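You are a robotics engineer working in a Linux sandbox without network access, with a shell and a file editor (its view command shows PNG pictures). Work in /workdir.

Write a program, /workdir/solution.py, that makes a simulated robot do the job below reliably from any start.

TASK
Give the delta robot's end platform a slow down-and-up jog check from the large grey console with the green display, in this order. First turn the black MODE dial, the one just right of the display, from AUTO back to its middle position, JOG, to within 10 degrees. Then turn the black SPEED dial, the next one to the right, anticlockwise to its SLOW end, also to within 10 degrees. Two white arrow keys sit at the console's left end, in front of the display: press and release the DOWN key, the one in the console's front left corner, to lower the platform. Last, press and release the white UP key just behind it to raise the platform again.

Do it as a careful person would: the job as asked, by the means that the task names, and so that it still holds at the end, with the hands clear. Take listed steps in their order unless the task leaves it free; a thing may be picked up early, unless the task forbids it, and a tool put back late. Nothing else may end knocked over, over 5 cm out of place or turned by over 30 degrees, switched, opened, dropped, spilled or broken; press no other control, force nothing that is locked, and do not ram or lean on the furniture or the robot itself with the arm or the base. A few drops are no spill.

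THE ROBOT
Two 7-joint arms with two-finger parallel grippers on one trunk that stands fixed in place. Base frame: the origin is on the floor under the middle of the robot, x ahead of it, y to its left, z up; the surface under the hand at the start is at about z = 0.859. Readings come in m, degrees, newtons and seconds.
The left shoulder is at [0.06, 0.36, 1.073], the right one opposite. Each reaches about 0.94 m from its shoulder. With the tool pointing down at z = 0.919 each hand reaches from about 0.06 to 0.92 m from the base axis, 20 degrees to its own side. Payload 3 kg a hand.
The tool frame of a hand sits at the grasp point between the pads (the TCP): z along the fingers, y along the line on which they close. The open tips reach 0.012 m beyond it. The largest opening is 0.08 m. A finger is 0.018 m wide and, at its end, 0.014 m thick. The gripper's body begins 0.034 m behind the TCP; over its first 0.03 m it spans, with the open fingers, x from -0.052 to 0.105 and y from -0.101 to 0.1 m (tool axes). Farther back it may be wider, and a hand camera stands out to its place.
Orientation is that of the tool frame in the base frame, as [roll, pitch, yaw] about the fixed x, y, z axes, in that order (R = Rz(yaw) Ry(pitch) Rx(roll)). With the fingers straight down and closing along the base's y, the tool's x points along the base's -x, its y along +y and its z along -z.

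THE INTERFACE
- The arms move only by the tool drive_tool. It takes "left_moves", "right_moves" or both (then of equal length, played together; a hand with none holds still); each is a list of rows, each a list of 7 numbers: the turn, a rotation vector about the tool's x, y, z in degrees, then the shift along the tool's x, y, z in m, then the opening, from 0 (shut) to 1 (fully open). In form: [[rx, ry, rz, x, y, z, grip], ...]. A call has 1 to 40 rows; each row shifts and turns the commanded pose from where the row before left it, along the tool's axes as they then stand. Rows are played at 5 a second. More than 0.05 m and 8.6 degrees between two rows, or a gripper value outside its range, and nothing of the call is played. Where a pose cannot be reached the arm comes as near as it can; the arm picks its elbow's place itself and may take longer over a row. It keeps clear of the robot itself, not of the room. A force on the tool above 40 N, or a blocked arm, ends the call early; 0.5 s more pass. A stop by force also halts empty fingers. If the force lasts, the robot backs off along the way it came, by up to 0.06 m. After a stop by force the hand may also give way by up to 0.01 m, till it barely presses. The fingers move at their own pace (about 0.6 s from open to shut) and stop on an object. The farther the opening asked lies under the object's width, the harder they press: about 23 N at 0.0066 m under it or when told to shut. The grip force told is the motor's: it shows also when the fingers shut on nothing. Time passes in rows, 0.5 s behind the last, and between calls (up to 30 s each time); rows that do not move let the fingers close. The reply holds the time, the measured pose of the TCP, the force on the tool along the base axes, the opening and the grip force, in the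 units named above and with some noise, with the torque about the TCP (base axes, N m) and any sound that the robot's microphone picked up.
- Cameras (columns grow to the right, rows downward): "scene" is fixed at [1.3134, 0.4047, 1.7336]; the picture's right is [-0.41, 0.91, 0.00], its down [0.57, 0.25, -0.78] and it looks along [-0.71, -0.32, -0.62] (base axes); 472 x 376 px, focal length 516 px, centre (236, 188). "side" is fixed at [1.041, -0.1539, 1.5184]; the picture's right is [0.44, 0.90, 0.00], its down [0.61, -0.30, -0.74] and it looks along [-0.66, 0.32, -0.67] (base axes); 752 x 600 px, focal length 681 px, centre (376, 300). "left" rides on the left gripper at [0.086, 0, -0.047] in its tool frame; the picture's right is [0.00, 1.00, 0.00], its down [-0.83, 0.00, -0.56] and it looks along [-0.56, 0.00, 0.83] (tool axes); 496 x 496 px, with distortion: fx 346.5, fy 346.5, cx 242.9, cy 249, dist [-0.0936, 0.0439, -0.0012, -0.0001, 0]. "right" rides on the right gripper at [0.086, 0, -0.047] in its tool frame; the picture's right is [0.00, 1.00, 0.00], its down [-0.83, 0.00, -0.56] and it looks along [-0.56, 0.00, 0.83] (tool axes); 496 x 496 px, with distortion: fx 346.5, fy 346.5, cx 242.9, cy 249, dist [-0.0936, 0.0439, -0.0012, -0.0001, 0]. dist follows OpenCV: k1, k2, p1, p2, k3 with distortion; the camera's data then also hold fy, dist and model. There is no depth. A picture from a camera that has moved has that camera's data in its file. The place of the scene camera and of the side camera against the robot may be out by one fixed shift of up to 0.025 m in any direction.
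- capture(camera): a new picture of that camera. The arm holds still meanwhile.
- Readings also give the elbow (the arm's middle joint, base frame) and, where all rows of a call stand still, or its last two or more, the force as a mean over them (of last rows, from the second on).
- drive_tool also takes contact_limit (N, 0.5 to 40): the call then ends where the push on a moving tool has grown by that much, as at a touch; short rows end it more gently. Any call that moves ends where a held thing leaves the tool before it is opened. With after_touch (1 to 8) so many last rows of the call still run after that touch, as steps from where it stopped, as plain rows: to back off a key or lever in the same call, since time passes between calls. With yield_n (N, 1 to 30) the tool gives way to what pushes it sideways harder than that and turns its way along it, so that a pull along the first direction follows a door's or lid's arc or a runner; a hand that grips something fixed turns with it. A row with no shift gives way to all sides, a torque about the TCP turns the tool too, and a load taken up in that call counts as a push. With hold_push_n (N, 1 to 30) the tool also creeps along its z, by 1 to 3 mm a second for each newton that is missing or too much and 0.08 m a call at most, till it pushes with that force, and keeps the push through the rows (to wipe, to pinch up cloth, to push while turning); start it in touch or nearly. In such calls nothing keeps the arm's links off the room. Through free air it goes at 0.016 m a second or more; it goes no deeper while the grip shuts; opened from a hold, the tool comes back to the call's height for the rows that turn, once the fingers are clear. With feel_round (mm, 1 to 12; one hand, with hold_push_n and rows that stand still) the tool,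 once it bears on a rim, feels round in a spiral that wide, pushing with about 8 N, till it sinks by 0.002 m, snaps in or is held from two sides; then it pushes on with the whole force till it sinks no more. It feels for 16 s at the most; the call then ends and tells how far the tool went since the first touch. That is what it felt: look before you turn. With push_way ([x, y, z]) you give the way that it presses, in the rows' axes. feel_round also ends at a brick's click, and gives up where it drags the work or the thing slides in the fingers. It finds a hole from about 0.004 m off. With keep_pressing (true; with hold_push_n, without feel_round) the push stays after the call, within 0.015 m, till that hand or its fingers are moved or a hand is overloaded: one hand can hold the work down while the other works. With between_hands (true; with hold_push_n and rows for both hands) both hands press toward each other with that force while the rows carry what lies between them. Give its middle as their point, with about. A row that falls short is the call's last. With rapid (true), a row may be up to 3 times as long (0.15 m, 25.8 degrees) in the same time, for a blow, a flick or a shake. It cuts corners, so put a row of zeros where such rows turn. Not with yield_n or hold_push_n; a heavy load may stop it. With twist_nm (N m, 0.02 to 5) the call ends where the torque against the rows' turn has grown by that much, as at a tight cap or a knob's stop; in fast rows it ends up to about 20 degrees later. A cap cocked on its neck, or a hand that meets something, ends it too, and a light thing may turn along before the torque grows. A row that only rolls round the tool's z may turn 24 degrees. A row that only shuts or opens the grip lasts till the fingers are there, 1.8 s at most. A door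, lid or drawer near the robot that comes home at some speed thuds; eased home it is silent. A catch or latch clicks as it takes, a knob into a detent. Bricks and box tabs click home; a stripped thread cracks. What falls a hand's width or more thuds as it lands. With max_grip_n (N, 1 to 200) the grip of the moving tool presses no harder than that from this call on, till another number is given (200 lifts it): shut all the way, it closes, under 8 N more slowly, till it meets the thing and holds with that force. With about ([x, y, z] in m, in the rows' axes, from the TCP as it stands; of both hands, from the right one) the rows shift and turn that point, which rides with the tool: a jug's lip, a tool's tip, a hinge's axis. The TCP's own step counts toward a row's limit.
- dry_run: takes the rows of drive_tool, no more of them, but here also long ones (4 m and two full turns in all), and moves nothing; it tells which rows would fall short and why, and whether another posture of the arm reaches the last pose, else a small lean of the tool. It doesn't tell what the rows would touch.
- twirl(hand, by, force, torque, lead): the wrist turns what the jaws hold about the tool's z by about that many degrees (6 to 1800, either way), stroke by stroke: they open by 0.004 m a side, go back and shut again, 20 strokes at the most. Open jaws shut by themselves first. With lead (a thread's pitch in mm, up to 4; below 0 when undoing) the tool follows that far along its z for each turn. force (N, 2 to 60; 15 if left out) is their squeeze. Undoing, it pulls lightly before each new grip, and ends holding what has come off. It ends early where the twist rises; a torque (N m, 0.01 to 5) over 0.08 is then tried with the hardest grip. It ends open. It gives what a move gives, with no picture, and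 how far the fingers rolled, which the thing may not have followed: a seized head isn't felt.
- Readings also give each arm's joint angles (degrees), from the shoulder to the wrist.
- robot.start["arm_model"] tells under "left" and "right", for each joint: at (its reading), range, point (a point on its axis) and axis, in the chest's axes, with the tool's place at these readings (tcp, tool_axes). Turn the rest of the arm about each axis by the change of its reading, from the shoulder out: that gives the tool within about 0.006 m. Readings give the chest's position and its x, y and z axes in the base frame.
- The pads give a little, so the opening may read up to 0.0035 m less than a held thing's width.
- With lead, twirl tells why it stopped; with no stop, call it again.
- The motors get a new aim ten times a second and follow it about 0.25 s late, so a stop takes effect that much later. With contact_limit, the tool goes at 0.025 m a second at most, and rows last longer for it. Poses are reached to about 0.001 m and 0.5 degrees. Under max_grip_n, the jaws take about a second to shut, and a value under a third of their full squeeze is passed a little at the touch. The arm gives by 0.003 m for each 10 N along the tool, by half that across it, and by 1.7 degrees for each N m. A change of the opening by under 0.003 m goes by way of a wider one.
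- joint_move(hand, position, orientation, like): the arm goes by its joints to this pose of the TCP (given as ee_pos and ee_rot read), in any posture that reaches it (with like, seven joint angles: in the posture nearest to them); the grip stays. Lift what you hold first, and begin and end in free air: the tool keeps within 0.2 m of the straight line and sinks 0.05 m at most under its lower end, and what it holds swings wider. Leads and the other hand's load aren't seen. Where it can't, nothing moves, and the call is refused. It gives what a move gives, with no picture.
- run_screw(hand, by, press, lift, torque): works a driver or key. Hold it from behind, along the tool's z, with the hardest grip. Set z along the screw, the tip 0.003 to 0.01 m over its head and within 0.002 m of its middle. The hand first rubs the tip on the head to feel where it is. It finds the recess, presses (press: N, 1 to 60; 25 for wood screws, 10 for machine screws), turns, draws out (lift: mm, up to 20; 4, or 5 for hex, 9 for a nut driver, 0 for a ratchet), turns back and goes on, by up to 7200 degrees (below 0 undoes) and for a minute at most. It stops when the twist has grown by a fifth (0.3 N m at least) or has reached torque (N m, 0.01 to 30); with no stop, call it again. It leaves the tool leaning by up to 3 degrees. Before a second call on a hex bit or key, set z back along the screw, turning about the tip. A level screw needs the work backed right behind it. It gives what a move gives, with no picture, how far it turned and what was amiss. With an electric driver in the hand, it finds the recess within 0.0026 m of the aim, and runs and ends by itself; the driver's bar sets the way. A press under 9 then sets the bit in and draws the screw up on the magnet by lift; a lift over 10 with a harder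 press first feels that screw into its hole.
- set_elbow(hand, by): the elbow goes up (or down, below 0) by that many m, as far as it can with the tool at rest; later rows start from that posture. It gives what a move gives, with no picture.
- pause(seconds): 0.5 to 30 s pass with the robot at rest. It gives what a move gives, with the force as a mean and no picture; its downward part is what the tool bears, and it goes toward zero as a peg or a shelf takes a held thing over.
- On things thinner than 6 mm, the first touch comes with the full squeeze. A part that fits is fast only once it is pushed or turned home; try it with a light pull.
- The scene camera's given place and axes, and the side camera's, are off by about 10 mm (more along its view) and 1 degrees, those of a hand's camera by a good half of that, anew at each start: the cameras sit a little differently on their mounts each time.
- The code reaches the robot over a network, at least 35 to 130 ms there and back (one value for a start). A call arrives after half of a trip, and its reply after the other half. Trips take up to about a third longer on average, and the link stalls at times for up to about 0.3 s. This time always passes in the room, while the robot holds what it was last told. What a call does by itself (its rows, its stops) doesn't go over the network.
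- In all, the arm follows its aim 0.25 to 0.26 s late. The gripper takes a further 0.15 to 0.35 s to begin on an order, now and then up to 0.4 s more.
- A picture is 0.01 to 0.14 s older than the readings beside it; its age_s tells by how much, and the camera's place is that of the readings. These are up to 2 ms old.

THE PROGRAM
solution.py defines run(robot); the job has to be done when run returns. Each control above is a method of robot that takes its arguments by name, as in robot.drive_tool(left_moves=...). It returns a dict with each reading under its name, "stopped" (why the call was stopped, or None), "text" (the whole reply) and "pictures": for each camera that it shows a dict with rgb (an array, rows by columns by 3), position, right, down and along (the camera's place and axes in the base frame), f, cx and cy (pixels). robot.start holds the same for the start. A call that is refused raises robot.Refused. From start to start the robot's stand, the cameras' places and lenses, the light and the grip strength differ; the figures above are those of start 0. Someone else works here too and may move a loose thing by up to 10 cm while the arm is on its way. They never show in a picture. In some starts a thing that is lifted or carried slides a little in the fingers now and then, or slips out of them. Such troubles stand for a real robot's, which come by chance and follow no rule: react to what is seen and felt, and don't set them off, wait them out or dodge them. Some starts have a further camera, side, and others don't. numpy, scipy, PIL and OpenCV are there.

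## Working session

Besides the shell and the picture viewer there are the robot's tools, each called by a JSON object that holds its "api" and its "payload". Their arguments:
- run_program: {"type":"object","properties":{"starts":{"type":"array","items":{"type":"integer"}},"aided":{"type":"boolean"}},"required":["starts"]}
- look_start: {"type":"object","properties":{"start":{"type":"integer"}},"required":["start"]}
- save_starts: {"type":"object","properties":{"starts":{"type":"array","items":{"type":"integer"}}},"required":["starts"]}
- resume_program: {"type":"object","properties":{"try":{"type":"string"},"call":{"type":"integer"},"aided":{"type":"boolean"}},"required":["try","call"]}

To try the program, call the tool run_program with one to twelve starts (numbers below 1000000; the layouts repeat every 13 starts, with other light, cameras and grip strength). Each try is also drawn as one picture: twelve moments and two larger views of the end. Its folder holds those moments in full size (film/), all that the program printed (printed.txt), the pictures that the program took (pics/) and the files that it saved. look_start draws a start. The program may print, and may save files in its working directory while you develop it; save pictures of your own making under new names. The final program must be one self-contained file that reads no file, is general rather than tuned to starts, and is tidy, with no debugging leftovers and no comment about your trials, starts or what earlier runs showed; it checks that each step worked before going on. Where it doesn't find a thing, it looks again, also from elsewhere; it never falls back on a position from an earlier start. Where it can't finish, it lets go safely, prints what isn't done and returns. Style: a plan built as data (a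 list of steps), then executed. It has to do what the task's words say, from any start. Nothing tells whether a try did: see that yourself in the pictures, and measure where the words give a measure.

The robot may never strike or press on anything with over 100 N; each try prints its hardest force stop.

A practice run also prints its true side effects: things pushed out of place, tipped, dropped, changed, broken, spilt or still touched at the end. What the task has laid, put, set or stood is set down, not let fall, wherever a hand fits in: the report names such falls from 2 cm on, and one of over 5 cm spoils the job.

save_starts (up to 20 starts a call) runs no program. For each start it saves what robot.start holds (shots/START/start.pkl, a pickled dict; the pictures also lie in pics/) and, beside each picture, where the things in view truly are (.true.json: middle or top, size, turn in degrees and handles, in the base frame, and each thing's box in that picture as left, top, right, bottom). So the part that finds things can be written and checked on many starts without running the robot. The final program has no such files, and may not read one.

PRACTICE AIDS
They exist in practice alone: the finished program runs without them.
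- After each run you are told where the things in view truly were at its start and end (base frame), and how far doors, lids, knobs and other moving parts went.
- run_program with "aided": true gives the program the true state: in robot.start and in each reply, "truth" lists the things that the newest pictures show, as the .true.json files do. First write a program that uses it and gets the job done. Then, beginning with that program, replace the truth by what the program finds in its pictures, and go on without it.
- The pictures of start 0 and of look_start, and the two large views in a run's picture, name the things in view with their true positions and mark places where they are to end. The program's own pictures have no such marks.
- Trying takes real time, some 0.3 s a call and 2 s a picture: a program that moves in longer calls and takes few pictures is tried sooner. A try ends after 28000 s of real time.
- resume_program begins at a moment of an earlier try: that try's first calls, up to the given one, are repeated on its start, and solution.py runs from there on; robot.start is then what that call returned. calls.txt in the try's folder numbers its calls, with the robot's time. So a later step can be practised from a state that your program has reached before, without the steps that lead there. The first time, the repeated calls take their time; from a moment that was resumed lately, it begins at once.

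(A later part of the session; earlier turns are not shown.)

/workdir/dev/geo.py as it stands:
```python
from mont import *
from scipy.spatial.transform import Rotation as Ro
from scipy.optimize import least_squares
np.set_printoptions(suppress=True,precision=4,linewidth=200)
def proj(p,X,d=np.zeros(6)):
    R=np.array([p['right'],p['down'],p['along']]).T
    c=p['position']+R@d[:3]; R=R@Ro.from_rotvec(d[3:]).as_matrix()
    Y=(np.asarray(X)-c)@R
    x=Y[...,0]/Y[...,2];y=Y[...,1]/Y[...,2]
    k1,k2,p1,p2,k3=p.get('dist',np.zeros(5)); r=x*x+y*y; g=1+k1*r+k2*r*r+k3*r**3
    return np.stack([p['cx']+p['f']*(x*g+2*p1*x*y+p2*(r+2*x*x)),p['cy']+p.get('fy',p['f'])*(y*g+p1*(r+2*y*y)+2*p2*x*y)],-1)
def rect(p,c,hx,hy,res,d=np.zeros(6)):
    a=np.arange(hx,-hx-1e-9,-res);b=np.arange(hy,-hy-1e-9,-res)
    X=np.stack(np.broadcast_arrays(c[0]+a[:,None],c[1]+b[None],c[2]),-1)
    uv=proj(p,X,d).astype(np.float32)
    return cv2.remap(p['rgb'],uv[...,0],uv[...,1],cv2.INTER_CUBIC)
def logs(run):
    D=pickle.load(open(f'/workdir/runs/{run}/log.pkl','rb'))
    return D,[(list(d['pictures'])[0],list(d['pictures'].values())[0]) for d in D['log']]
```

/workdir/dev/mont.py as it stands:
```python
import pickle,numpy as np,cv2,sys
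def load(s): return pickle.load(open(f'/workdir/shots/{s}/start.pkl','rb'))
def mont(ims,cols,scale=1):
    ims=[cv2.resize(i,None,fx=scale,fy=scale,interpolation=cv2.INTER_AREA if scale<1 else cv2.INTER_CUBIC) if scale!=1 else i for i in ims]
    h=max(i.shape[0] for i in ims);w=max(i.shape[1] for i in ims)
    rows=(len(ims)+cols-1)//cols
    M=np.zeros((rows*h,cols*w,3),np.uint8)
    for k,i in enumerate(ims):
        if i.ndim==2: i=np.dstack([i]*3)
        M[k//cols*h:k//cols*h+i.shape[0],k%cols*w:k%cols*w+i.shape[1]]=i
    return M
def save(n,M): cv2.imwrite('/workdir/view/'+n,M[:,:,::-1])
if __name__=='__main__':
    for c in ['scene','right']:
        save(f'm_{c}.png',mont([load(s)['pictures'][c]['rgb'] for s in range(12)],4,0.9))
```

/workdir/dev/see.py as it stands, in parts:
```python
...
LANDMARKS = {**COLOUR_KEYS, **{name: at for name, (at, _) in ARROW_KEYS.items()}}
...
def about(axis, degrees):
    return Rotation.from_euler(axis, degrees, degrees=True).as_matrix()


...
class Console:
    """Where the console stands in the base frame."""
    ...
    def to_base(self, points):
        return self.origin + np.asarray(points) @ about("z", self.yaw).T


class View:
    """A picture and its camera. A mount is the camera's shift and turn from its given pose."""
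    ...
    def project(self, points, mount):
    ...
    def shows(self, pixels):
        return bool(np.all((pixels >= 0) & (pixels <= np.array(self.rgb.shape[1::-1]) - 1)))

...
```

View /workdir/view/r1.png

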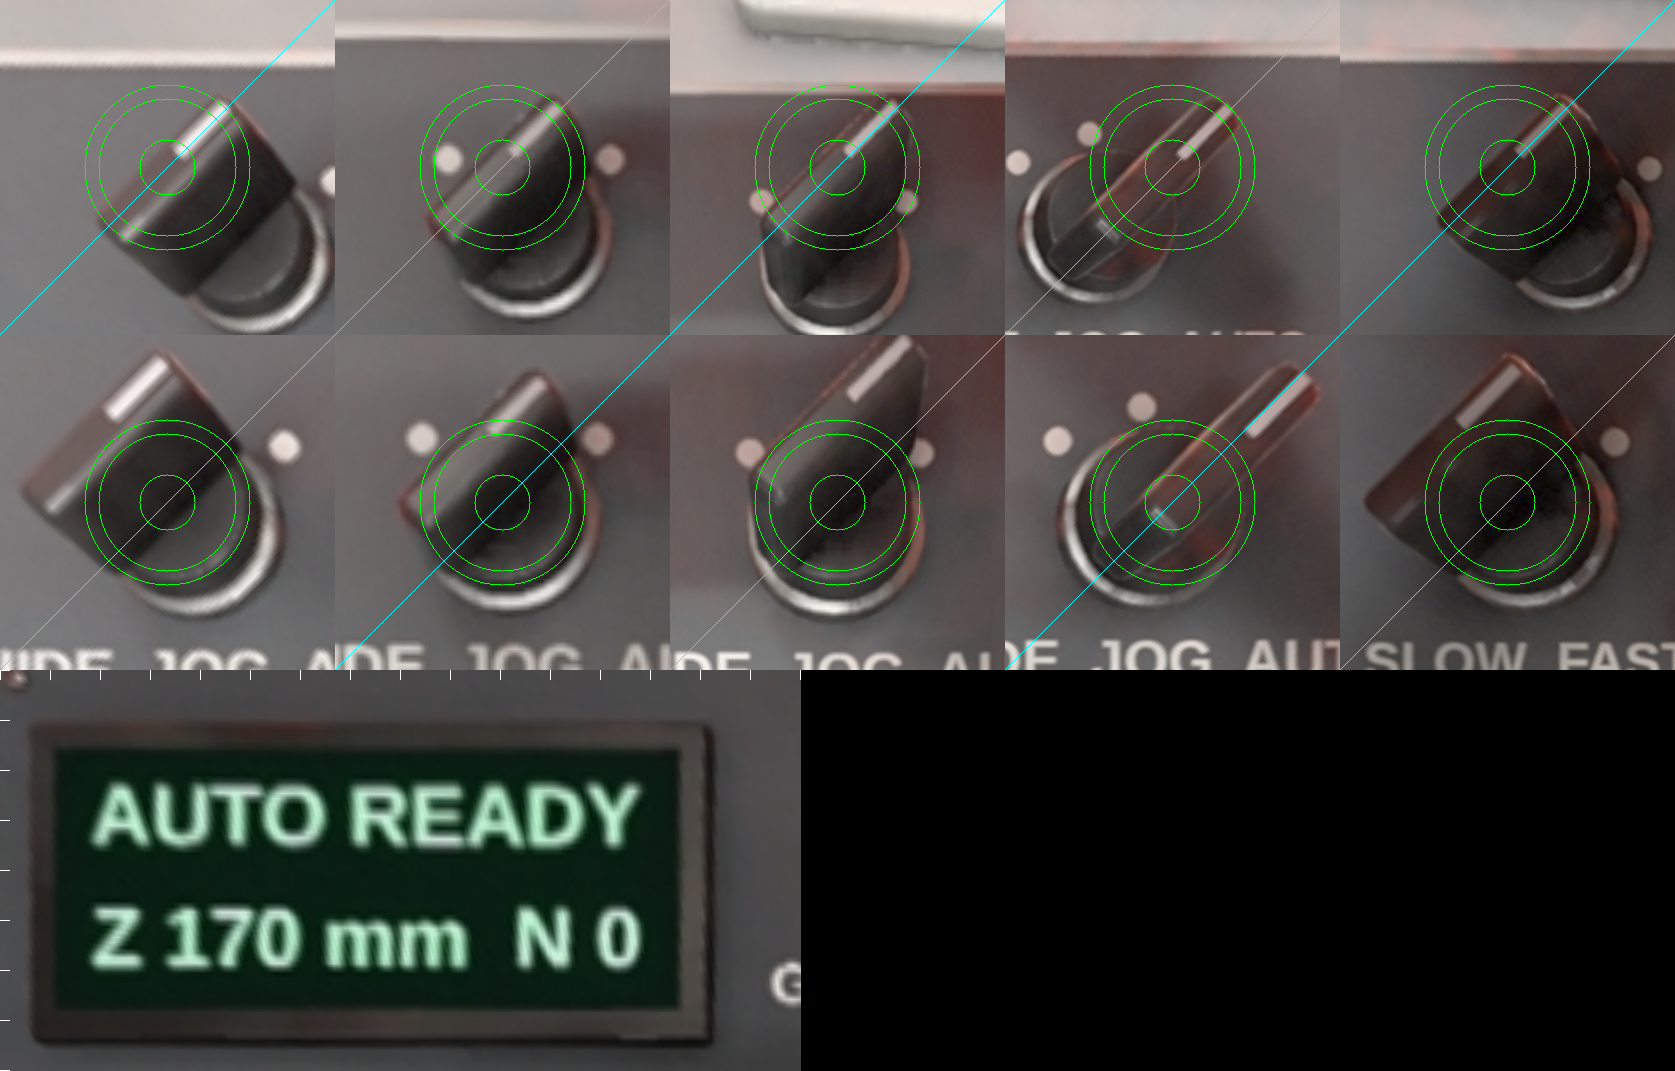

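```bash
cd /workdir/dev; cat > exp2.py <<'E'

import pickle
DOWN=np.diag([-1.,1,-1])
class Rig:
    def __init__(s,robot): s.r=robot; s.last=robot.start; s.log=[]
    def pose(s,h): return np.array(s.last[h+'_ee_pos']),Rotation.from_euler('xyz',s.last[h+'_ee_rot'],degrees=True).as_matrix()
    def rows(s,h,p,R,g,step=0.04,turn=8):
        p0,R0=s.pose(h); rv=Rotation.from_matrix(R0.T@R).as_rotvec(degrees=True)
        n=int(max(1,np.ceil(np.linalg.norm(p-p0)/step),np.ceil(np.linalg.norm(rv)/turn)))
        out=[];Rk=R0
        for k in range(n):
            out.append([*map(float,rv/n),*map(float,Rk.T@(p-p0)/n),g]); Rk=Rk@Rotation.from_rotvec(rv/n,degrees=True).as_matrix()
        return out
    def show(s,tag,h,p,R):
        q,Q=s.pose(h); L=s.last
        extra={k:v for k,v in L.items() if not k.startswith(('left','right','chest')) and k not in('text','truth','pictures','time_s','stopped')}
        print(tag,L['time_s'],((q-p)*1e3).round(1),Rotation.from_matrix(Q@R.T).as_rotvec(degrees=True).round(1),'F',L[h+'_ft_force'],'M',L[h+'_moment'],'g',L[h+'_opening'],L[h+'_gripper_force'],L['stopped'] or '',extra or '')
    def go(s,tag,h,p,R,g=1.,step=0.04,turn=8,extra=[],**k):
        p=np.array(p,float)
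        s.last=s.r.drive_tool(**{h+'_moves':s.rows(h,p,R,g,step,turn)+extra},**k)
        if tag: s.show(tag,h,p,R)
    def wait(s,tag,h,p,R,t=0.5):
        s.last=s.r.pause(seconds=t); s.show(tag,h,p,R)
    def snap(s,c):
        d=s.r.capture(camera=c); s.log.append(d); return View(d['pictures'][c])
def ori(yaw,pitch=0,roll=0): return about('z',yaw)@about('y',pitch)@about('x',roll)@DOWN
def run(robot):
    np.set_printoptions(suppress=True)
    g=Rig(robot)
    T={t['name']:t for t in robot.start['truth']}
    m=np.array(T['mode dial']['pivot'])
    g.go('','left',[0.45,0.4,1.15],ori(0))
    H='right'
    for c,a,b in [(m,-45,0),(m+[0,-0.102,0],-45,45)]:
        p=c+[0,0,0.08];R=ori(a)
        g.go('hover',H,p,R,0.4); g.wait('wait',H,p,R); g.wait('wait',H,p,R,1.0); g.go('fix',H,p,R,0.4); g.snap(H)
        p=c+[0,0,0.024]
        g.go('down',H,p,R,0.4,step=0.005,contact_limit=6); g.go('fix',H,p,R,0.4); g.snap(H)
        g.last=robot.drive_tool(right_moves=[[0]*7]*3,max_grip_n=15); g.show('shut',H,p,R)
        for x in np.linspace(a,b,int((b-a)/11.25)+1)[1:]:
            R=ori(x); g.last=robot.drive_tool(right_moves=[[0,0,-3.75,0,0,0,0]]*3,twist_nm=0.8); g.show(f'turn{x}',H,p,R)
        g.snap(H)
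        g.last=robot.drive_tool(right_moves=[[0]*6+[0.4]]*2); g.show('open',H,p,R)
        g.go('up',H,c+[0,0,0.08],R,0.4,step=0.02); g.snap(H)
    g.go('',H,[0.5,-0.25,1.1],ori(0))
    H='left';R=ori(0)
    look=m+[-0.03,0.14,0.13]
    g.go('',H,look,R,0);g.snap(H)
    for k in [m+[-0.15,0.178,0.012],m+[-0.08,0.178,0.012]]:
        p=k+[0,0,0.04]; g.go('hover',H,p,R,0)
        p=k+[0,0,0.020]; g.go('near',H,p,R,0,step=0.005,contact_limit=4); g.go('fix',H,p,R,0);g.snap(H)
        for i in range(16):
            g.last=robot.drive_tool(left_moves=[[0,0,0,0,0,0.001,0]]); g.show('press',H,k+[0,0,0.012],R)
            if i>8: g.snap(H)
            if abs(g.last['left_ft_force'][2])>10: break
        g.go('up',H,k+[0,0,0.04],R,0)
        g.go('',H,look,R,0);g.snap(H)
    g.wait('w',H,look,R,2);g.snap(H)
    pickle.dump(dict(start=robot.start,log=g.log,m=m),open('log.pkl','wb'))
E
cat see.py exp2.py > ../solution.py
```

```text
(no output)
```

{"api": "run_program", "payload": {"starts": [1], "aided": true}}

```text
start 1: the program ran to its end; ended at 93 s after 104 calls; force stops 0; side effects: none; picture: runs/003_start1/film.png
truly, at the start (base frame, m): mode dial middle [0.788, -0.07, 0.873], turned to 90.0 degrees (shut 0.0, open 90.0); speed dial middle [0.788, -0.172, 0.873], turned to 90.0 degrees (shut 0.0, open 90.0); down key middle [0.638, 0.108, 0.867], slid to -0.0 (shut 0.0, open 0.004); up key middle [0.708, 0.108, 0.867], slid to -0.0 (shut 0.0, open 0.004); vacuum switch middle [0.65, -0.268, 0.873], turned to 0.0 degrees (shut 0.0, open 90.0); reset key middle [0.638, -0.19, 0.867], slid to -0.0 (shut 0.0, open 0.004); jog-left key middle [0.674, 0.058, 0.867], slid to -0.0 (shut 0.0, open 0.004); cycle stop key middle [0.638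, -0.135, 0.867], slid to -0.0 (shut 0.0, open 0.004); out key middle [0.63, 0.015, 0.867], slid to -0.0 (shut 0.0, open 0.004); sample tile middle [0.68, 0.4, 0.805], turned -84.0 degrees; home key middle [0.638, -0.08, 0.867], slid to -0.0 (shut 0.0, open 0.004); start key middle [0.702, -0.135, 0.867], slid to -0.0 (shut 0.0, open 0.004); emergency stop button middle [0.776, -0.268, 0.889], slid to 0.0 (shut 0.0, open 0.008); vision lamp switch middle [0.66, -0.447, 0.873], turned to 90.0 degrees (shut 0.0, open 90.0); in key middle [0.716, 0.015, 0.867], slid to -0.0 (shut 0.0, open 0.004); turn key middle [0.702, -0.08, 0.867], slid to -0.0 (shut 0.0, open 0.004)
truly, at the end (base frame, m): mode dial middle [0.788, -0.07, 0.873], turned to 44.8 degrees (shut 0.0, open 90.0); speed dial middle [0.788, -0.172, 0.873], turned to 0.1 degrees (shut 0.0, open 90.0); down key middle [0.638, 0.108, 0.867], slid to -0.0 (shut 0.0, open 0.004); up key middle [0.708, 0.108, 0.867], slid to -0.0 (shut 0.0, open 0.004); in key middle [0.716, 0.015, 0.867], slid to -0.0 (shut 0.0, open 0.004); jog-left key middle [0.674, 0.058, 0.867], slid to -0.0 (shut 0.0, open 0.004); jog-right key middle [0.674, -0.028, 0.867], slid to -0.0 (shut 0.0, open 0.004); out key middle [0.63, 0.015, 0.867], slid to -0.0 (shut 0.0, open 0.004); turn key middle [0.702, -0.08, 0.867], slid to -0.0 (shut 0.0, open 0.004); home key middle [0.638, -0.08, 0.867], slid to -0.0 (shut 0.0, open 0.004); start key middle [0.702, -0.135, 0.867], slid to -0.0 (shut 0.0, open 0.004); cycle stop key middle [0.638, -0.135, 0.867], slid to -0.0 (shut 0.0, open 0.004); vacuum switch middle [0.65, -0.268, 0.873], turned to 0.0 degrees (shut 0.0, open 90.0); reset key middle [0.638, -0.19, 0.867], slid to -0.0 (shut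 0.0, open 0.004); sample tile middle [0.955, -0.12, 0.805], turned -4.0 degrees; vision lamp switch middle [0.66, -0.447, 0.873], turned to 90.0 degrees (shut 0.0, open 90.0)
truly, parts that move: mode dial turns from 0 (shut) to 90 (open) degrees: 90 at the start, 44.8 to 90 on the way, 44.8 at the end; speed dial turns from 0 (shut) to 90 (open) degrees: 90 at the start, -0 to 90 on the way, 0.1 at the end; down key slides from 0 (shut) to 4 (open) mm: -0 at the start, -0 to 4 on the way, -0 at the end; up key slides from 0 (shut) to 4 (open) mm: -0 at the start, -0 to 4 on the way, -0 at the end; vacuum switch turns from 0 (shut) to 90 (open) degrees: 0 at the start, 0 to 0 on the way, 0 at the end; reset key slides from 0 (shut) to 4 (open) mm: -0 at the start, -0 to -0 on the way, -0 at the end; jog-left key slides from 0 (shut) to 4 (open) mm: -0 at the start, -0 to -0 on the way, -0 at the end; cycle stop key slides from 0 (shut) to 4 (open) mm: -0 at the start, -0 to -0 on the way, -0 at the end
.6] M [0.03, -0.01, 0.01] g 0.0 27.7  
press 66.5 [-0.1 -0.5 -4.4] [0.1 0.2 0.2] F [-1.9, -0.2, 5.5] M [0.01, 0.02, 0.0] g 0.0 28.1  
press 67.3 [-0.1 -0.5 -4.4] [0.1 0.2 0.2] F [-4.4, -0.7, 6.6] M [-0.02, 0.0, 0.02] g 0.0 27.9  
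press 68.3 [-0.1 -0.5 -4.4] [0.1 0.2 0.2] F [-5.4, -0.4, 9.2] M [-0.01, 0.02, 0.03] g 0.0 28.0  
up 69.1 [ 0.  -1.  -6.4] [-0.1  0.1  0.2] F [0.5, 0.9, 0.0] M [0.01, 0.04, 0.01] g 0.0 27.8  
hover 72.0 [-0.6 -0.1  2. ] [-0.3 -0.2  0.2] F [0.5, 0.9, 0.4] M [0.0, 0.02, 0.0] g 0.0 27.9  
near 73.6 [-0.8 -0.6 -0.6] [-0.   0.3  0.2] F [0.2, -0.2, 0.6] M [-0.02, 0.03, -0.03] g 0.0 27.7  
fix 74.3 [ 0.5 -0.1  0.7] [-0.3 -0.1 -0.3] F [0.1, 0.4, 0.5] M [0.03, 0.02, 0.01] g 0.0 27.7  
press 75.2 [0.6 0.3 7.6] [-0.3 -0.1 -0.3] F [0.0, 0.5, -0.4] M [0.01, 0.0, 0.02] g 0.0 28.1  
press 75.9 [ 0.7 -1.2  6.3] [ 0.1 -0.3 -0.3] F [0.6, -1.0, -1.2] M [-0.03, 0.02, -0.01] g 0.0 27.8  
press 76.7 [ 0.8 -0.9  6.5] [ 0.2 -0.3 -0.3] F [-0.6, 0.0, -0.6] M [0.01, -0.01, -0.01] g 0.0 28.2  
press 77.5 [ 0.3 -1.9  4.8] [ 0.2 -0.3 -0.3] F [-0.7, -0.6, -0.5] M [0.02, -0.04, -0.03] g 0.0 28.7  
press 78.2 [ 1.6 -1.   3.5] [ 0.2 -0.3 -0.3] F [-1.2, 0.0, -0.5] M [0.02, -0.02, 0.03] g 0.0 27.7  
press 79.1 [ 0.5 -0.5  3.3] [ 0.1 -0.3 -0.3] F [-0.6, -0.7, 0.3] M [0.01, 0.0, 0.0] g 0.0 28.2  
press 79.9 [ 1.6 -1.3  1.5] [ 0.2 -0.3 -0.3] F [-0.1, -0.3, -0.2] M [0.0, 0.0, 0.01] g 0.0 28.0  
press 80.7 [ 1.6 -1.2  0.5] [ 0.2 -0.3 -0.3] F [-0.4, -0.4, 0.2] M [-0.01, 0.0, -0.02] g 0.0 27.8  
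press 81.4 [ 0.8 -0.6 -0.3] [ 0.2 -0.3 -0.3] F [0.3, -0.8, 0.5] M [0.04, 0.0, 0.0] g 0.0 27.4  
press 82.2 [ 0.8 -0.6 -0.3] [ 0.1 -0.3 -0.3] F [0.4, -0.4, 2.4] M [0.0, 0.04, 0.01] g 0.0 27.5  
press 83.0 [ 1.8 -0.5 -1.7] [ 0.1 -0.2 -0.4] F [-2.4, -0.1, 4.0] M [0.02, 0.07, -0.02] g 0.0 28.2  
press 83.8 [ 1.8 -0.5 -2. ] [ 0.1 -0.3 -0.4] F [-2.3, -0.5, 3.2] M [-0.03, 0.04, 0.01] g 0.0 27.7  
press 84.6 [ 1.8 -0.5 -2. ] [-0.  -0.4 -0.3] F [0.8, -2.6, 4.2] M [-0.06, 0.03, 0.02] g 0.0 28.1  
press 85.5 [ 1.6 -0.6 -3. ] [ 0.1 -0.4 -0.3] F [1.8, -1.0, 4.3] M [-0.01, 0.08, 0.02] g 0.0 27.8  {'heard': 'click'}
press 86.3 [ 1.7 -0.5 -3.5] [ 0.1 -0.4 -0.3] F [1.1, -0.2, 4.0] M [-0.01, 0.01, 0.0] g 0.0 28.1  
press 87.1 [ 1.8 -0.6 -4.6] [ 0.1 -0.4 -0.3] F [0.5, -0.7, 6.8] M [-0.04, -0.02, 0.0] g 0.0 27.8  
up 87.9 [-2.1  1.7 -4.2] [-0.   0.3  0.2] F [1.0, 1.1, 0.2] M [0.0, 0.01, 0.03] g 0.0 28.0  
w 92.6 [ 1.7 -0.5 -1.6] [-0.3 -0.1 -0.3] F [0.3, -0.8, -0.8] M [-0.02, -0.01, -0.01] g 0.0 27.5
```

```bash
cd /workdir; head -52 runs/003_start1/printed.txt | cut -c1-170; cd dev; python3 -c "
from geo import *
D,L=logs('003_start1');m=D['m']
print(len(L))
ims=[L[i][1]['rgb'] for i in (0,1,2,3,6,7,8,9)]
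M=mont(ims,4,0.8)
R=mont([rect(p,m+[-0.006,0.131,0.002],0.035,0.07,0.0006) for c,p in L[8:]],6)
save('e1.png',np.vstack([M,np.pad(R,((0,0),(0,M.shape[1]-R.shape[1]),(0,0)))]))
"
```

```text
hover 4.9 [1.9 0.3 2.1] [ 0.1 -0.1  0.2] F [-0.3, -0.2, 0.0] M [0.01, 0.02, 0.01] g 0.0321 0.1  
wait 6.0 [1.9 0.2 2. ] [0.1 0.  0.2] F [-0.2, 0.0, -0.1] M [-0.01, -0.04, 0.0] g 0.0321 0.1  
wait 7.5 [1.9 0.2 2. ] [0.1 0.  0.2] F [-0.9, 0.9, -1.0] M [0.0, -0.04, 0.01] g 0.0321 0.1  
fix 9.0 [-0.5  0.6 -1. ] [ 0.1 -0.  -0.3] F [0.0, -0.9, 0.1] M [0.0, -0.03, 0.01] g 0.0321 0.0  
down 12.1 [-1.9 -2.2 -1.5] [-0.4  0.4  0.1] F [0.6, -0.8, 0.4] M [0.04, -0.01, 0.03] g 0.0321 0.1  
fix 12.8 [0.5 0.6 0.9] [-0.1 -0.4  0.1] F [0.0, 0.8, -0.5] M [-0.01, -0.01, -0.01] g 0.0321 0.0  
shut 15.6 [0.1 0.2 0.6] [-0.2 -0.4  0. ] F [-0.4, -1.7, 0.5] M [-0.2, 0.12, 0.01] g 0.009 15.7  
turn-33.75 16.8 [0.1 0.2 0.6] [-0.2 -0.3  0. ] F [-4.0, -4.4, 1.8] M [0.03, 0.03, -0.01] g 0.009 15.8  
turn-22.5 17.9 [0.1 0.2 0.6] [-0.2 -0.4 -0.1] F [-3.5, -2.6, 1.1] M [0.01, 0.0, 0.04] g 0.009 15.4  
turn-11.25 19.1 [0.1 0.2 0.6] [-0.1 -0.4 -0. ] F [-0.3, -0.9, -0.2] M [0.04, -0.18, 0.04] g 0.009 15.6  
turn0.0 20.3 [0.1 0.1 0.6] [ 0.  -0.4  0.1] F [-4.3, -2.6, -0.2] M [0.01, 0.18, 0.02] g 0.009 16.0  {'heard': 'click'}
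open 21.8 [0.5 0.7 1.7] [ 0.  -0.4  0.1] F [0.4, 0.0, 0.0] M [-0.01, 0.01, -0.05] g 0.0322 0.0  
up 22.9 [-0.8 -0.7 -0.9] [-0.1  0.1  0.1] F [0.4, -0.2, 0.0] M [-0.05, -0.01, 0.03] g 0.0322 0.2  
hover 24.8 [-1.5  0.7 -2.7] [ 0.3 -0.1 -0.3] F [0.3, 1.1, -0.1] M [-0.04, 0.01, 0.0] g 0.0322 0.1  
wait 25.8 [-0.6  0.2 -2.5] [ 0.1 -0.1 -0.1] F [-0.6, -0.6, 1.0] M [0.01, 0.01, 0.0] g 0.0322 0.0  
wait 27.4 [-0.6  0.2 -2.4] [ 0.1 -0.1 -0.1] F [-0.1, 0.3, -0.7] M [0.02, 0.03, -0.01] g 0.0322 0.0  
fix 28.1 [1.  0.4 0.8] [ 0.1 -0.1 -0.1] F [0.6, -0.2, -0.4] M [0.01, 0.01, 0.0] g 0.0322 0.0  
down 31.1 [ 0.8 -0.1  1.4] [-0.3  0.1 -0.1] F [0.1, 0.0, -0.2] M [-0.01, 0.01, 0.0] g 0.0322 0.0  
fix 31.9 [-0.6 -0.4  0.2] [-0.3  0.1 -0.1] F [0.0, -1.1, 0.2] M [0.0, -0.03, -0.05] g 0.0322 0.1  
shut 34.5 [-0.1  0.  -0.2] [ 0.1 -0.1  0.4] F [2.8, 2.0, 1.1] M [-0.1, 0.09, 0.0] g 0.0091 20.3  
turn-33.75 35.7 [-0.1  0.  -0.2] [-0.   0.   0.2] F [4.0, 1.7, -0.3] M [0.04, 0.06, -0.01] g 0.0091 19.5  
turn-22.5 36.9 [-0.1  0.  -0.2] [ 0.  -0.   0.3] F [2.1, 1.6, -0.3] M [0.01, -0.04, 0.01] g 0.0091 20.4  
turn-11.25 38.0 [-0.1  0.  -0.2] [ 0.  -0.   0.4] F [3.9, 1.9, 0.1] M [-0.03, 0.03, 0.01] g 0.0091 20.4  
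turn0.0 39.2 [-0.1 -0.1 -0.2] [0.  0.  0.2] F [3.1, 3.7, -0.1] M [0.0, 0.19, -0.02] g 0.0091 20.0  
turn11.25 40.4 [-0.1 -0.1 -0.2] [-0.  -0.   0.2] F [-0.7, 0.3, -0.2] M [0.03, 0.01, 0.04] g 0.0091 19.7  
turn22.5 41.5 [-0.1 -0.1 -0.2] [0.  0.  0.2] F [-0.6, 0.9, -0.1] M [0.04, -0.02, 0.02] g 0.0091 20.2  
turn33.75 42.7 [-0.1 -0.1 -0.2] [0.  0.  0.2] F [1.4, 0.1, -1.0] M [0.04, -0.01, -0.03] g 0.0091 20.3  
turn45.0 43.8 [-0.1 -0.1 -0.2] [0. 0. 0.] F [-0.2, 0.4, -0.2] M [0.08, 0.03, -0.15] g 0.0091 20.1  {'heard': 'click'}
open 45.3 [-0.1 -0.1 -0.2] [0. 0. 0.] F [0.1, -0.6, 0.4] M [0.0, 0.02, -0.02] g 0.0318 0.1  
up 46.4 [-1.4 -0.8 -1.1] [0. 0. 0.] F [0.7, 0.9, 0.1] M [0.03, -0.04, -0.02] g 0.0318 0.0  
hover 53.4 [-1.8  1.9 -1.7] [-0.1 -0.2 -0.3] F [-0.2, 0.6, 0.3] M [0.06, 0.0, 0.03] g 0.0 28.1  
near 54.7 [ 3.4 -0.4 -1.4] [-0.   0.  -0.3] F [0.5, -0.1, -0.2] M [0.0, 0.02, 0.01] g 0.0 28.0  
fix 55.5 [ 0.2 -0.1  0.1] [0.3 0.4 0.2] F [-0.2, 0.3, -0.4] M [-0.04, 0.01, 0.01] g 0.0 27.6  
press 56.3 [ 0.3 -0.1  7.4] [0.3 0.4 0.2] F [0.2, 0.3, 0.3] M [0.02, -0.01, 0.01] g 0.0 27.9  
press 57.1 [-0.4  0.4  6.5] [0.3 0.4 0.2] F [-0.2, 0.0, -0.2] M [0.02, 0.01, 0.02] g 0.0 27.8  
press 57.8 [-0.5  0.5  4.4] [0.3 0.4 0.2] F [-0.3, 0.0, 0.5] M [0.02, 0.03, 0.04] g 0.0 28.0  
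press 58.6 [-0.5  0.5  3.5] [0.3 0.4 0.2] F [0.2, 0.2, -0.6] M [-0.01, 0.01, 0.0] g 0.0 27.6  
press 59.4 [ 0.3 -0.2  2.5] [0.3 0.4 0.2] F [-0.1, 0.0, -0.1] M [-0.03, 0.01, -0.02] g 0.0 28.0  
press 60.1 [-0.2  0.2  1.6] [0.3 0.4 0.2] F [-0.2, 1.0, 0.7] M [-0.01, 0.03, -0.01] g 0.0 27.5  
press 60.9 [-1.1 -0.8  1. ] [0.3 0.4 0.2] F [0.3, 0.6, 0.5] M [0.0, 0.0, -0.04] g 0.0 28.2  
press 61.6 [-0.1 -1.3  0. ] [0.3 0.4 0.2] F [-0.1, -0.9, 0.6] M [0.0, 0.0, -0.02] g 0.0 27.7  
press 62.4 [-0.7 -1.2 -0.2] [0.2 0.4 0.2] F [-2.1, -2.0, 2.7] M [0.01, 0.03, 0.0] g 0.0 28.0  
press 63.2 [-0.2 -0.6 -1.5] [0.2 0.4 0.2] F [-2.9, -1.6, 3.4] M [-0.02, 0.03, -0.01] g 0.0 27.5  
press 64.0 [-0.2 -0.7 -2.1] [0.2 0.4 0.2] F [-1.7, -1.0, 3.8] M [-0.04, 0.01, -0.03] g 0.0 27.7  
press 64.8 [-0.1 -0.6 -3.2] [0.1 0.3 0.2] F [-0.4, -2.9, 4.3] M [-0.06, -0.01, -0.04] g 0.0 27.9  {'heard': 'click'}
press 65.7 [-0.1 -0.5 -4.4] [0.1 0.2 0.2] F [-2.4, -0.8, 6.6] M [0.03, -0.01, 0.01] g 0.0 27.7  
press 66.5 [-0.1 -0.5 -4.4] [0.1 0.2 0.2] F [-1.9, -0.2, 5.5] M [0.01, 0.02, 0.0] g 0.0 28.1  
press 67.3 [-0.1 -0.5 -4.4] [0.1 0.2 0.2] F [-4.4, -0.7, 6.6] M [-0.02, 0.0, 0.02] g 0.0 27.9  
press 68.3 [-0.1 -0.5 -4.4] [0.1 0.2 0.2] F [-5.4, -0.4, 9.2] M [-0.01, 0.02, 0.03] g 0.0 28.0  
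up 69.1 [ 0.  -1.  -6.4] [-0.1  0.1  0.2] F [0.5, 0.9, 0.0] M [0.01, 0.04, 0.01] g 0.0 27.8  
hover 72.0 [-0.6 -0.1  2. ] [-0.3 -0.2  0.2] F [0.5, 0.9, 0.4] M [0.0, 0.02, 0.0] g 0.0 27.9  
near 73.6 [-0.8 -0.6 -0.6] [-0.   0.3  0.2] F [0.2, -0.2, 0.6] M [-0.02, 0.03, -0.03] g 0.0 27.7  
28
```

View /workdir/view/e1.png

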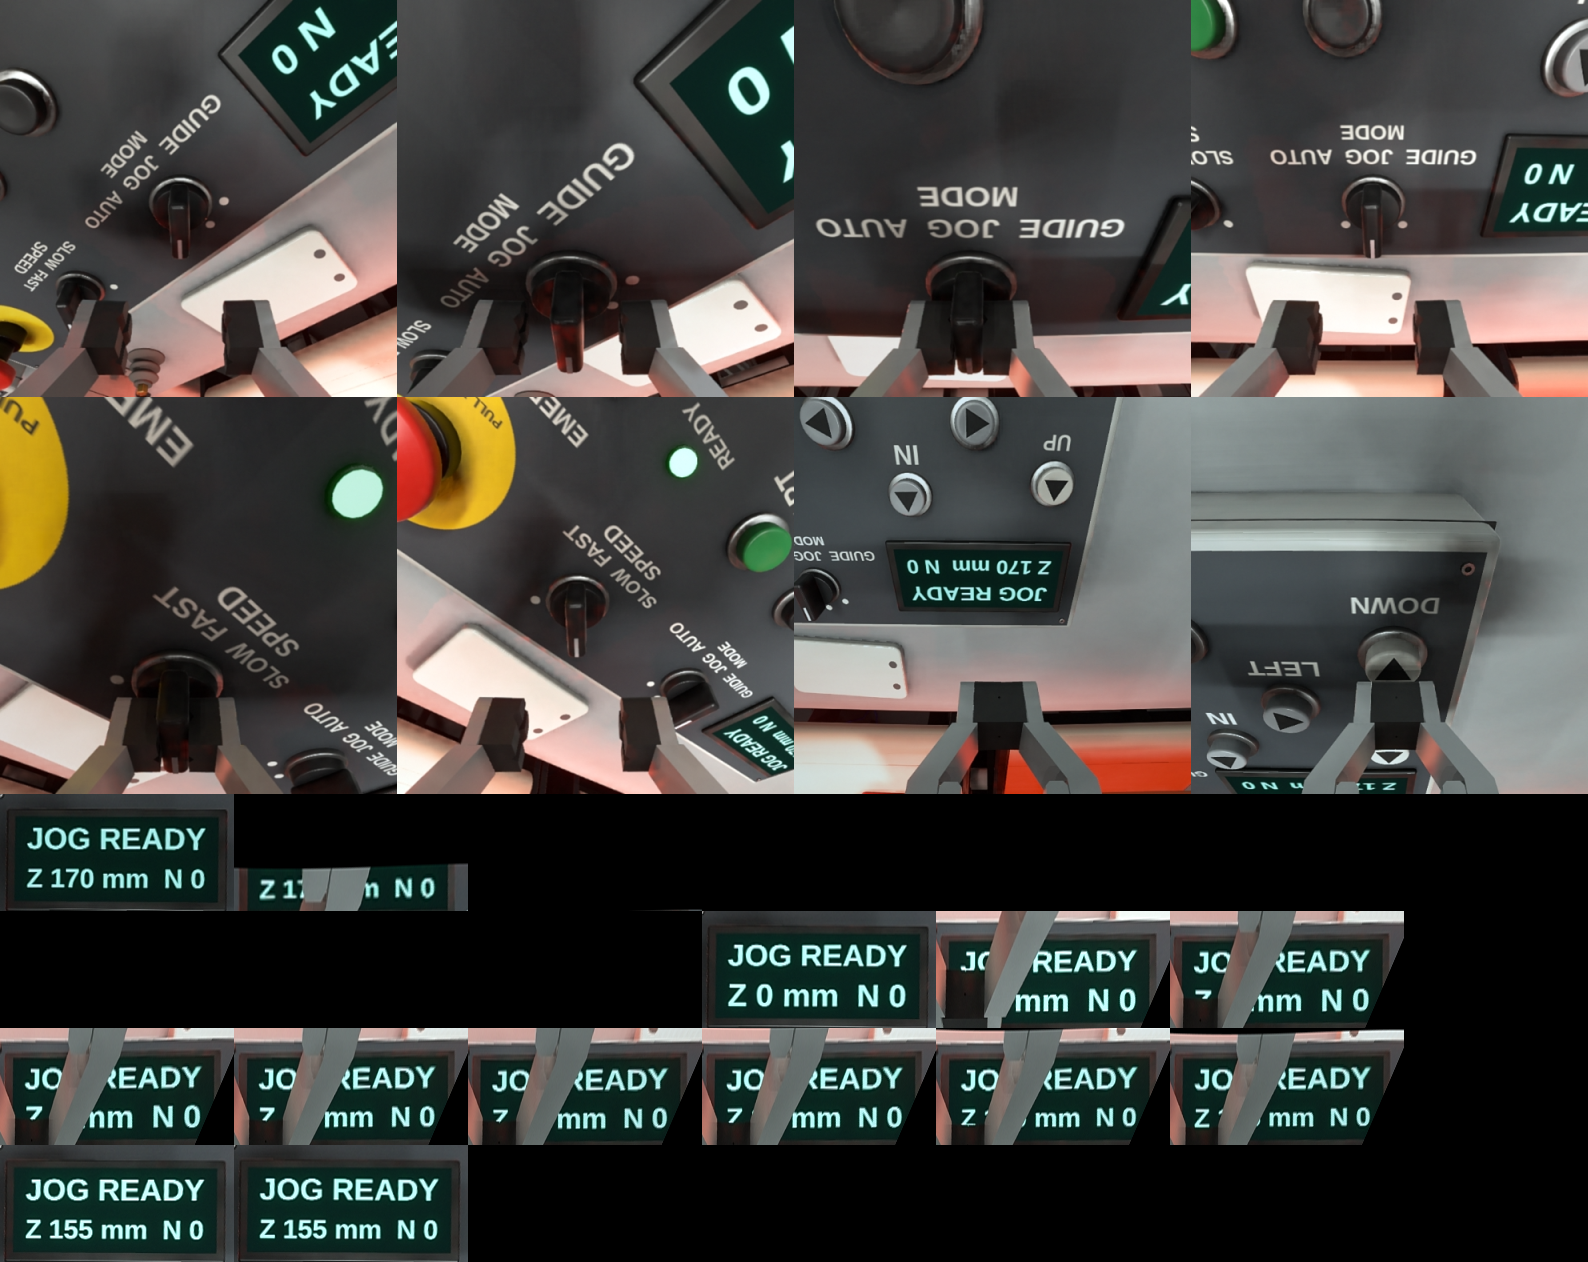

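```bash
find / \( -name "*.ttf" -o -name "*.otf" \) 2>/dev/null | head; python3 -c "import PIL;print(PIL.__version__)
from PIL import features;print(features.check('freetype2'))"; cd /workdir/dev; cat > cov.py <<'E'
from see import *
from geo import load
np.set_printoptions(suppress=True,precision=2)
p0=load(0)['pictures']['right']
DOWN=np.diag([-1.,1,-1]); Rt=DOWN
cam=np.array([0.086,0,-0.047]); ax=DOWN.T@np.array([p0['right'],p0['down'],p0['along']]).T
def view(aim,D,yaw,pitch,roll):
    R=about('z',yaw)@about('y',pitch)@about('x',roll)@DOWN
    A=R@ax; pos=np.array(aim)-D*A[:,2]
    v=View({**p0,'position':pos,'right':A[:,0],'down':A[:,1],'along':A[:,2]}); v.tcp=pos-R@cam; v.wr=v.tcp-0.207*R[:,2]; return v
def an(aim,S):
    V=[view(aim,*s) for s in S]; X=np.array(list(LANDMARKS.values()))
    vis=[[v.shows(v.project(x,np.zeros(6))-15) and v.shows(v.project(x,np.zeros(6))+15) and v.project(x,np.zeros(6))[1]<350 for x in X] for v in V]
    def f(z): return np.r_[np.concatenate([v.project(Console(z[:3],z[3]).to_base(X[m]),z[4:]).ravel() for v,m in zip(V,vis)])/0.7,z[4:]/([0.006]*3+[0.012]*3)]
    J=np.array([(f(e*1e-6)-f(e*0))/1e-6 for e in np.eye(10)]).T
    print(np.sqrt(np.diag(np.linalg.inv(J.T@J)))[:3]*1e3,[int(sum(m)) for m in vis],[v.tcp.round(2) for v in V])
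for aim in ([-0.12,0.0,0.01],[-0.12,0.06,0.01]):
  for S in ([(.28,0,12,0),(.26,45,0,0),(.26,-45,0,0),(.26,0,0,25),(.26,0,0,-25)],
          [(.28,0,15,0),(.25,50,10,0),(.25,-50,10,0),(.26,0,5,30),(.26,0,-15,0)],
          [(.28,0,15,0),(.25,50,10,0),(.25,-50,10,0),(.26,0,10,25),(.26,0,10,-25)],
          [(.25,0,20,0),(.22,50,15,0),(.22,-50,15,0),(.24,0,10,30),(.24,0,-10,0)]):
    an(aim,S)
E
python3 cov.py
```

```text
12.3.0
True
[0.17 0.81 0.3 ] [10, 9, 9, 10, 8] [array([-0.15, -0.  ,  0.21]), array([-0.16, -0.04,  0.18]), array([-0.16,  0.04,  0.18]), array([-0.18, -0.07,  0.16]), array([-0.18,  0.07,  0.16])]
[0.16 0.6  0.31] [10, 6, 9, 10, 9] [array([-0.14, -0.  ,  0.21]), array([-0.14, -0.02,  0.18]), array([-0.14,  0.02,  0.18]), array([-0.17, -0.08,  0.16]), array([-0.22, -0.  ,  0.16])]
[0.16 0.97 0.31] [10, 6, 9, 10, 8] [array([-0.14, -0.  ,  0.21]), array([-0.14, -0.02,  0.18]), array([-0.14,  0.02,  0.18]), array([-0.15, -0.07,  0.17]), array([-0.15,  0.07,  0.17])]
[0.15 0.62 0.29] [9, 6, 8, 10, 9] [array([-0.12, -0.  ,  0.18]), array([-0.12, -0.  ,  0.15]), array([-0.12,  0.  ,  0.15]), array([-0.15, -0.08,  0.15]), array([-0.19, -0.  ,  0.15])]
[0.41 0.79 0.28] [10, 10, 10, 9, 10] [array([-0.15,  0.06,  0.21]), array([-0.16,  0.02,  0.18]), array([-0.16,  0.1 ,  0.18]), array([-0.18, -0.01,  0.16]), array([-0.18,  0.13,  0.16])]
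[0.36 0.66 0.31] [10, 8, 8, 9, 9] [array([-0.14,  0.06,  0.21]), array([-0.14,  0.04,  0.18]), array([-0.14,  0.08,  0.18]), array([-0.17, -0.02,  0.16]), array([-0.22,  0.06,  0.16])]
[0.48 0.93 0.3 ] [10, 8, 8, 9, 10] [array([-0.14,  0.06,  0.21]), array([-0.14,  0.04,  0.18]), array([-0.14,  0.08,  0.18]), array([-0.15, -0.01,  0.17]), array([-0.15,  0.13,  0.17])]
[0.37 0.68 0.29] [9, 8, 8, 8, 9] [array([-0.12,  0.06,  0.18]), array([-0.12,  0.06,  0.15]), array([-0.12,  0.06,  0.15]), array([-0.15, -0.02,  0.15]), array([-0.19,  0.06,  0.15])]
```

```bash
cd /workdir/dev; python3 - <<'E'
src=open('cov.py').read().split('def an(')[0]
exec(src)
def an(S):
    V=[view([s[0],s[1],0.01],*s[2:]) for s in S]; X=np.array(list(LANDMARKS.values()))
    vis=[[v.shows(v.project(x,np.zeros(6))-15) and v.shows(v.project(x,np.zeros(6))+15) and v.project(x,np.zeros(6))[1]<350 for x in X] for v in V]
    def f(z): return np.r_[np.concatenate([v.project(Console(z[:3],z[3]).to_base(X[m]),z[4:]).ravel() for v,m in zip(V,vis)])/0.7,z[4:]/([0.006]*3+[0.012]*3)]
    J=np.array([(f(e*1e-6)-f(e*0))/1e-6 for e in np.eye(10)]).T
    sd=np.sqrt(np.diag(np.linalg.inv(J.T@J)))
    print(sd[:3]*1e3,sd[3].round(2),[int(sum(m)) for m in vis],[v.tcp.round(2) for v in V],'wrist',[v.wr[:2].round(2) for v in V])
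an([(-.12,.03,.30,0,12,0),(-.12,-.04,.24,-50,10,0),(-.12,.10,.24,50,10,0),(-.12,.10,.26,0,5,25),(-.12,-.04,.24,0,-10,0)])
an([(-.12,.03,.30,0,12,0),(-.12,-.03,.24,50,10,0),(-.12,.09,.24,-50,10,0),(-.12,.09,.26,0,5,25),(-.12,-.03,.26,0,5,-25)])
an([(-.12,.03,.30,0,12,0),(-.12,-.03,.24,-50,10,0),(-.12,.09,.24,50,10,0),(-.12,.09,.26,0,5,25),(-.12,-.03,.26,0,5,-25)])
an([(-.12,.03,.30,0,12,0),(-.12,-.03,.24,50,10,0),(-.12,.09,.24,-50,10,0),(-.12,.03,.26,0,-15,0)])
E
```

```text
[0.17 0.34 0.4 ] 0.1 [10, 8, 8, 7, 8] [array([-0.16,  0.03,  0.22]), array([-0.13, -0.02,  0.17]), array([-0.13,  0.08,  0.17]), array([-0.17,  0.03,  0.17]), array([-0.19, -0.04,  0.15])] wrist [array([-0.12,  0.03]), array([-0.11, -0.05]), array([-0.11,  0.11]), array([-0.15, -0.06]), array([-0.23, -0.04])]
[0.19 0.24 0.32] 0.17 [10, 6, 7, 8, 8] [array([-0.16,  0.03,  0.22]), array([-0.13, -0.05,  0.17]), array([-0.13,  0.11,  0.17]), array([-0.17,  0.02,  0.17]), array([-0.17,  0.04,  0.17])] wrist [array([-0.12,  0.03]), array([-0.11, -0.02]), array([-0.11,  0.08]), array([-0.15, -0.07]), array([-0.15,  0.13])]
[0.16 0.32 0.31] 0.11 [10, 8, 8, 8, 8] [array([-0.16,  0.03,  0.22]), array([-0.13, -0.01,  0.17]), array([-0.13,  0.07,  0.17]), array([-0.17,  0.02,  0.17]), array([-0.17,  0.04,  0.17])] wrist [array([-0.12,  0.03]), array([-0.11, -0.04]), array([-0.11,  0.1 ]), array([-0.15, -0.07]), array([-0.15,  0.13])]
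[0.22 0.36 0.53] 0.27 [10, 6, 7, 10] [array([-0.16,  0.03,  0.22]), array([-0.13, -0.05,  0.17]), array([-0.13,  0.11,  0.17]), array([-0.22,  0.03,  0.16])] wrist [array([-0.12,  0.03]), array([-0.11, -0.02]), array([-0.11,  0.08]), array([-0.28,  0.03])]
```

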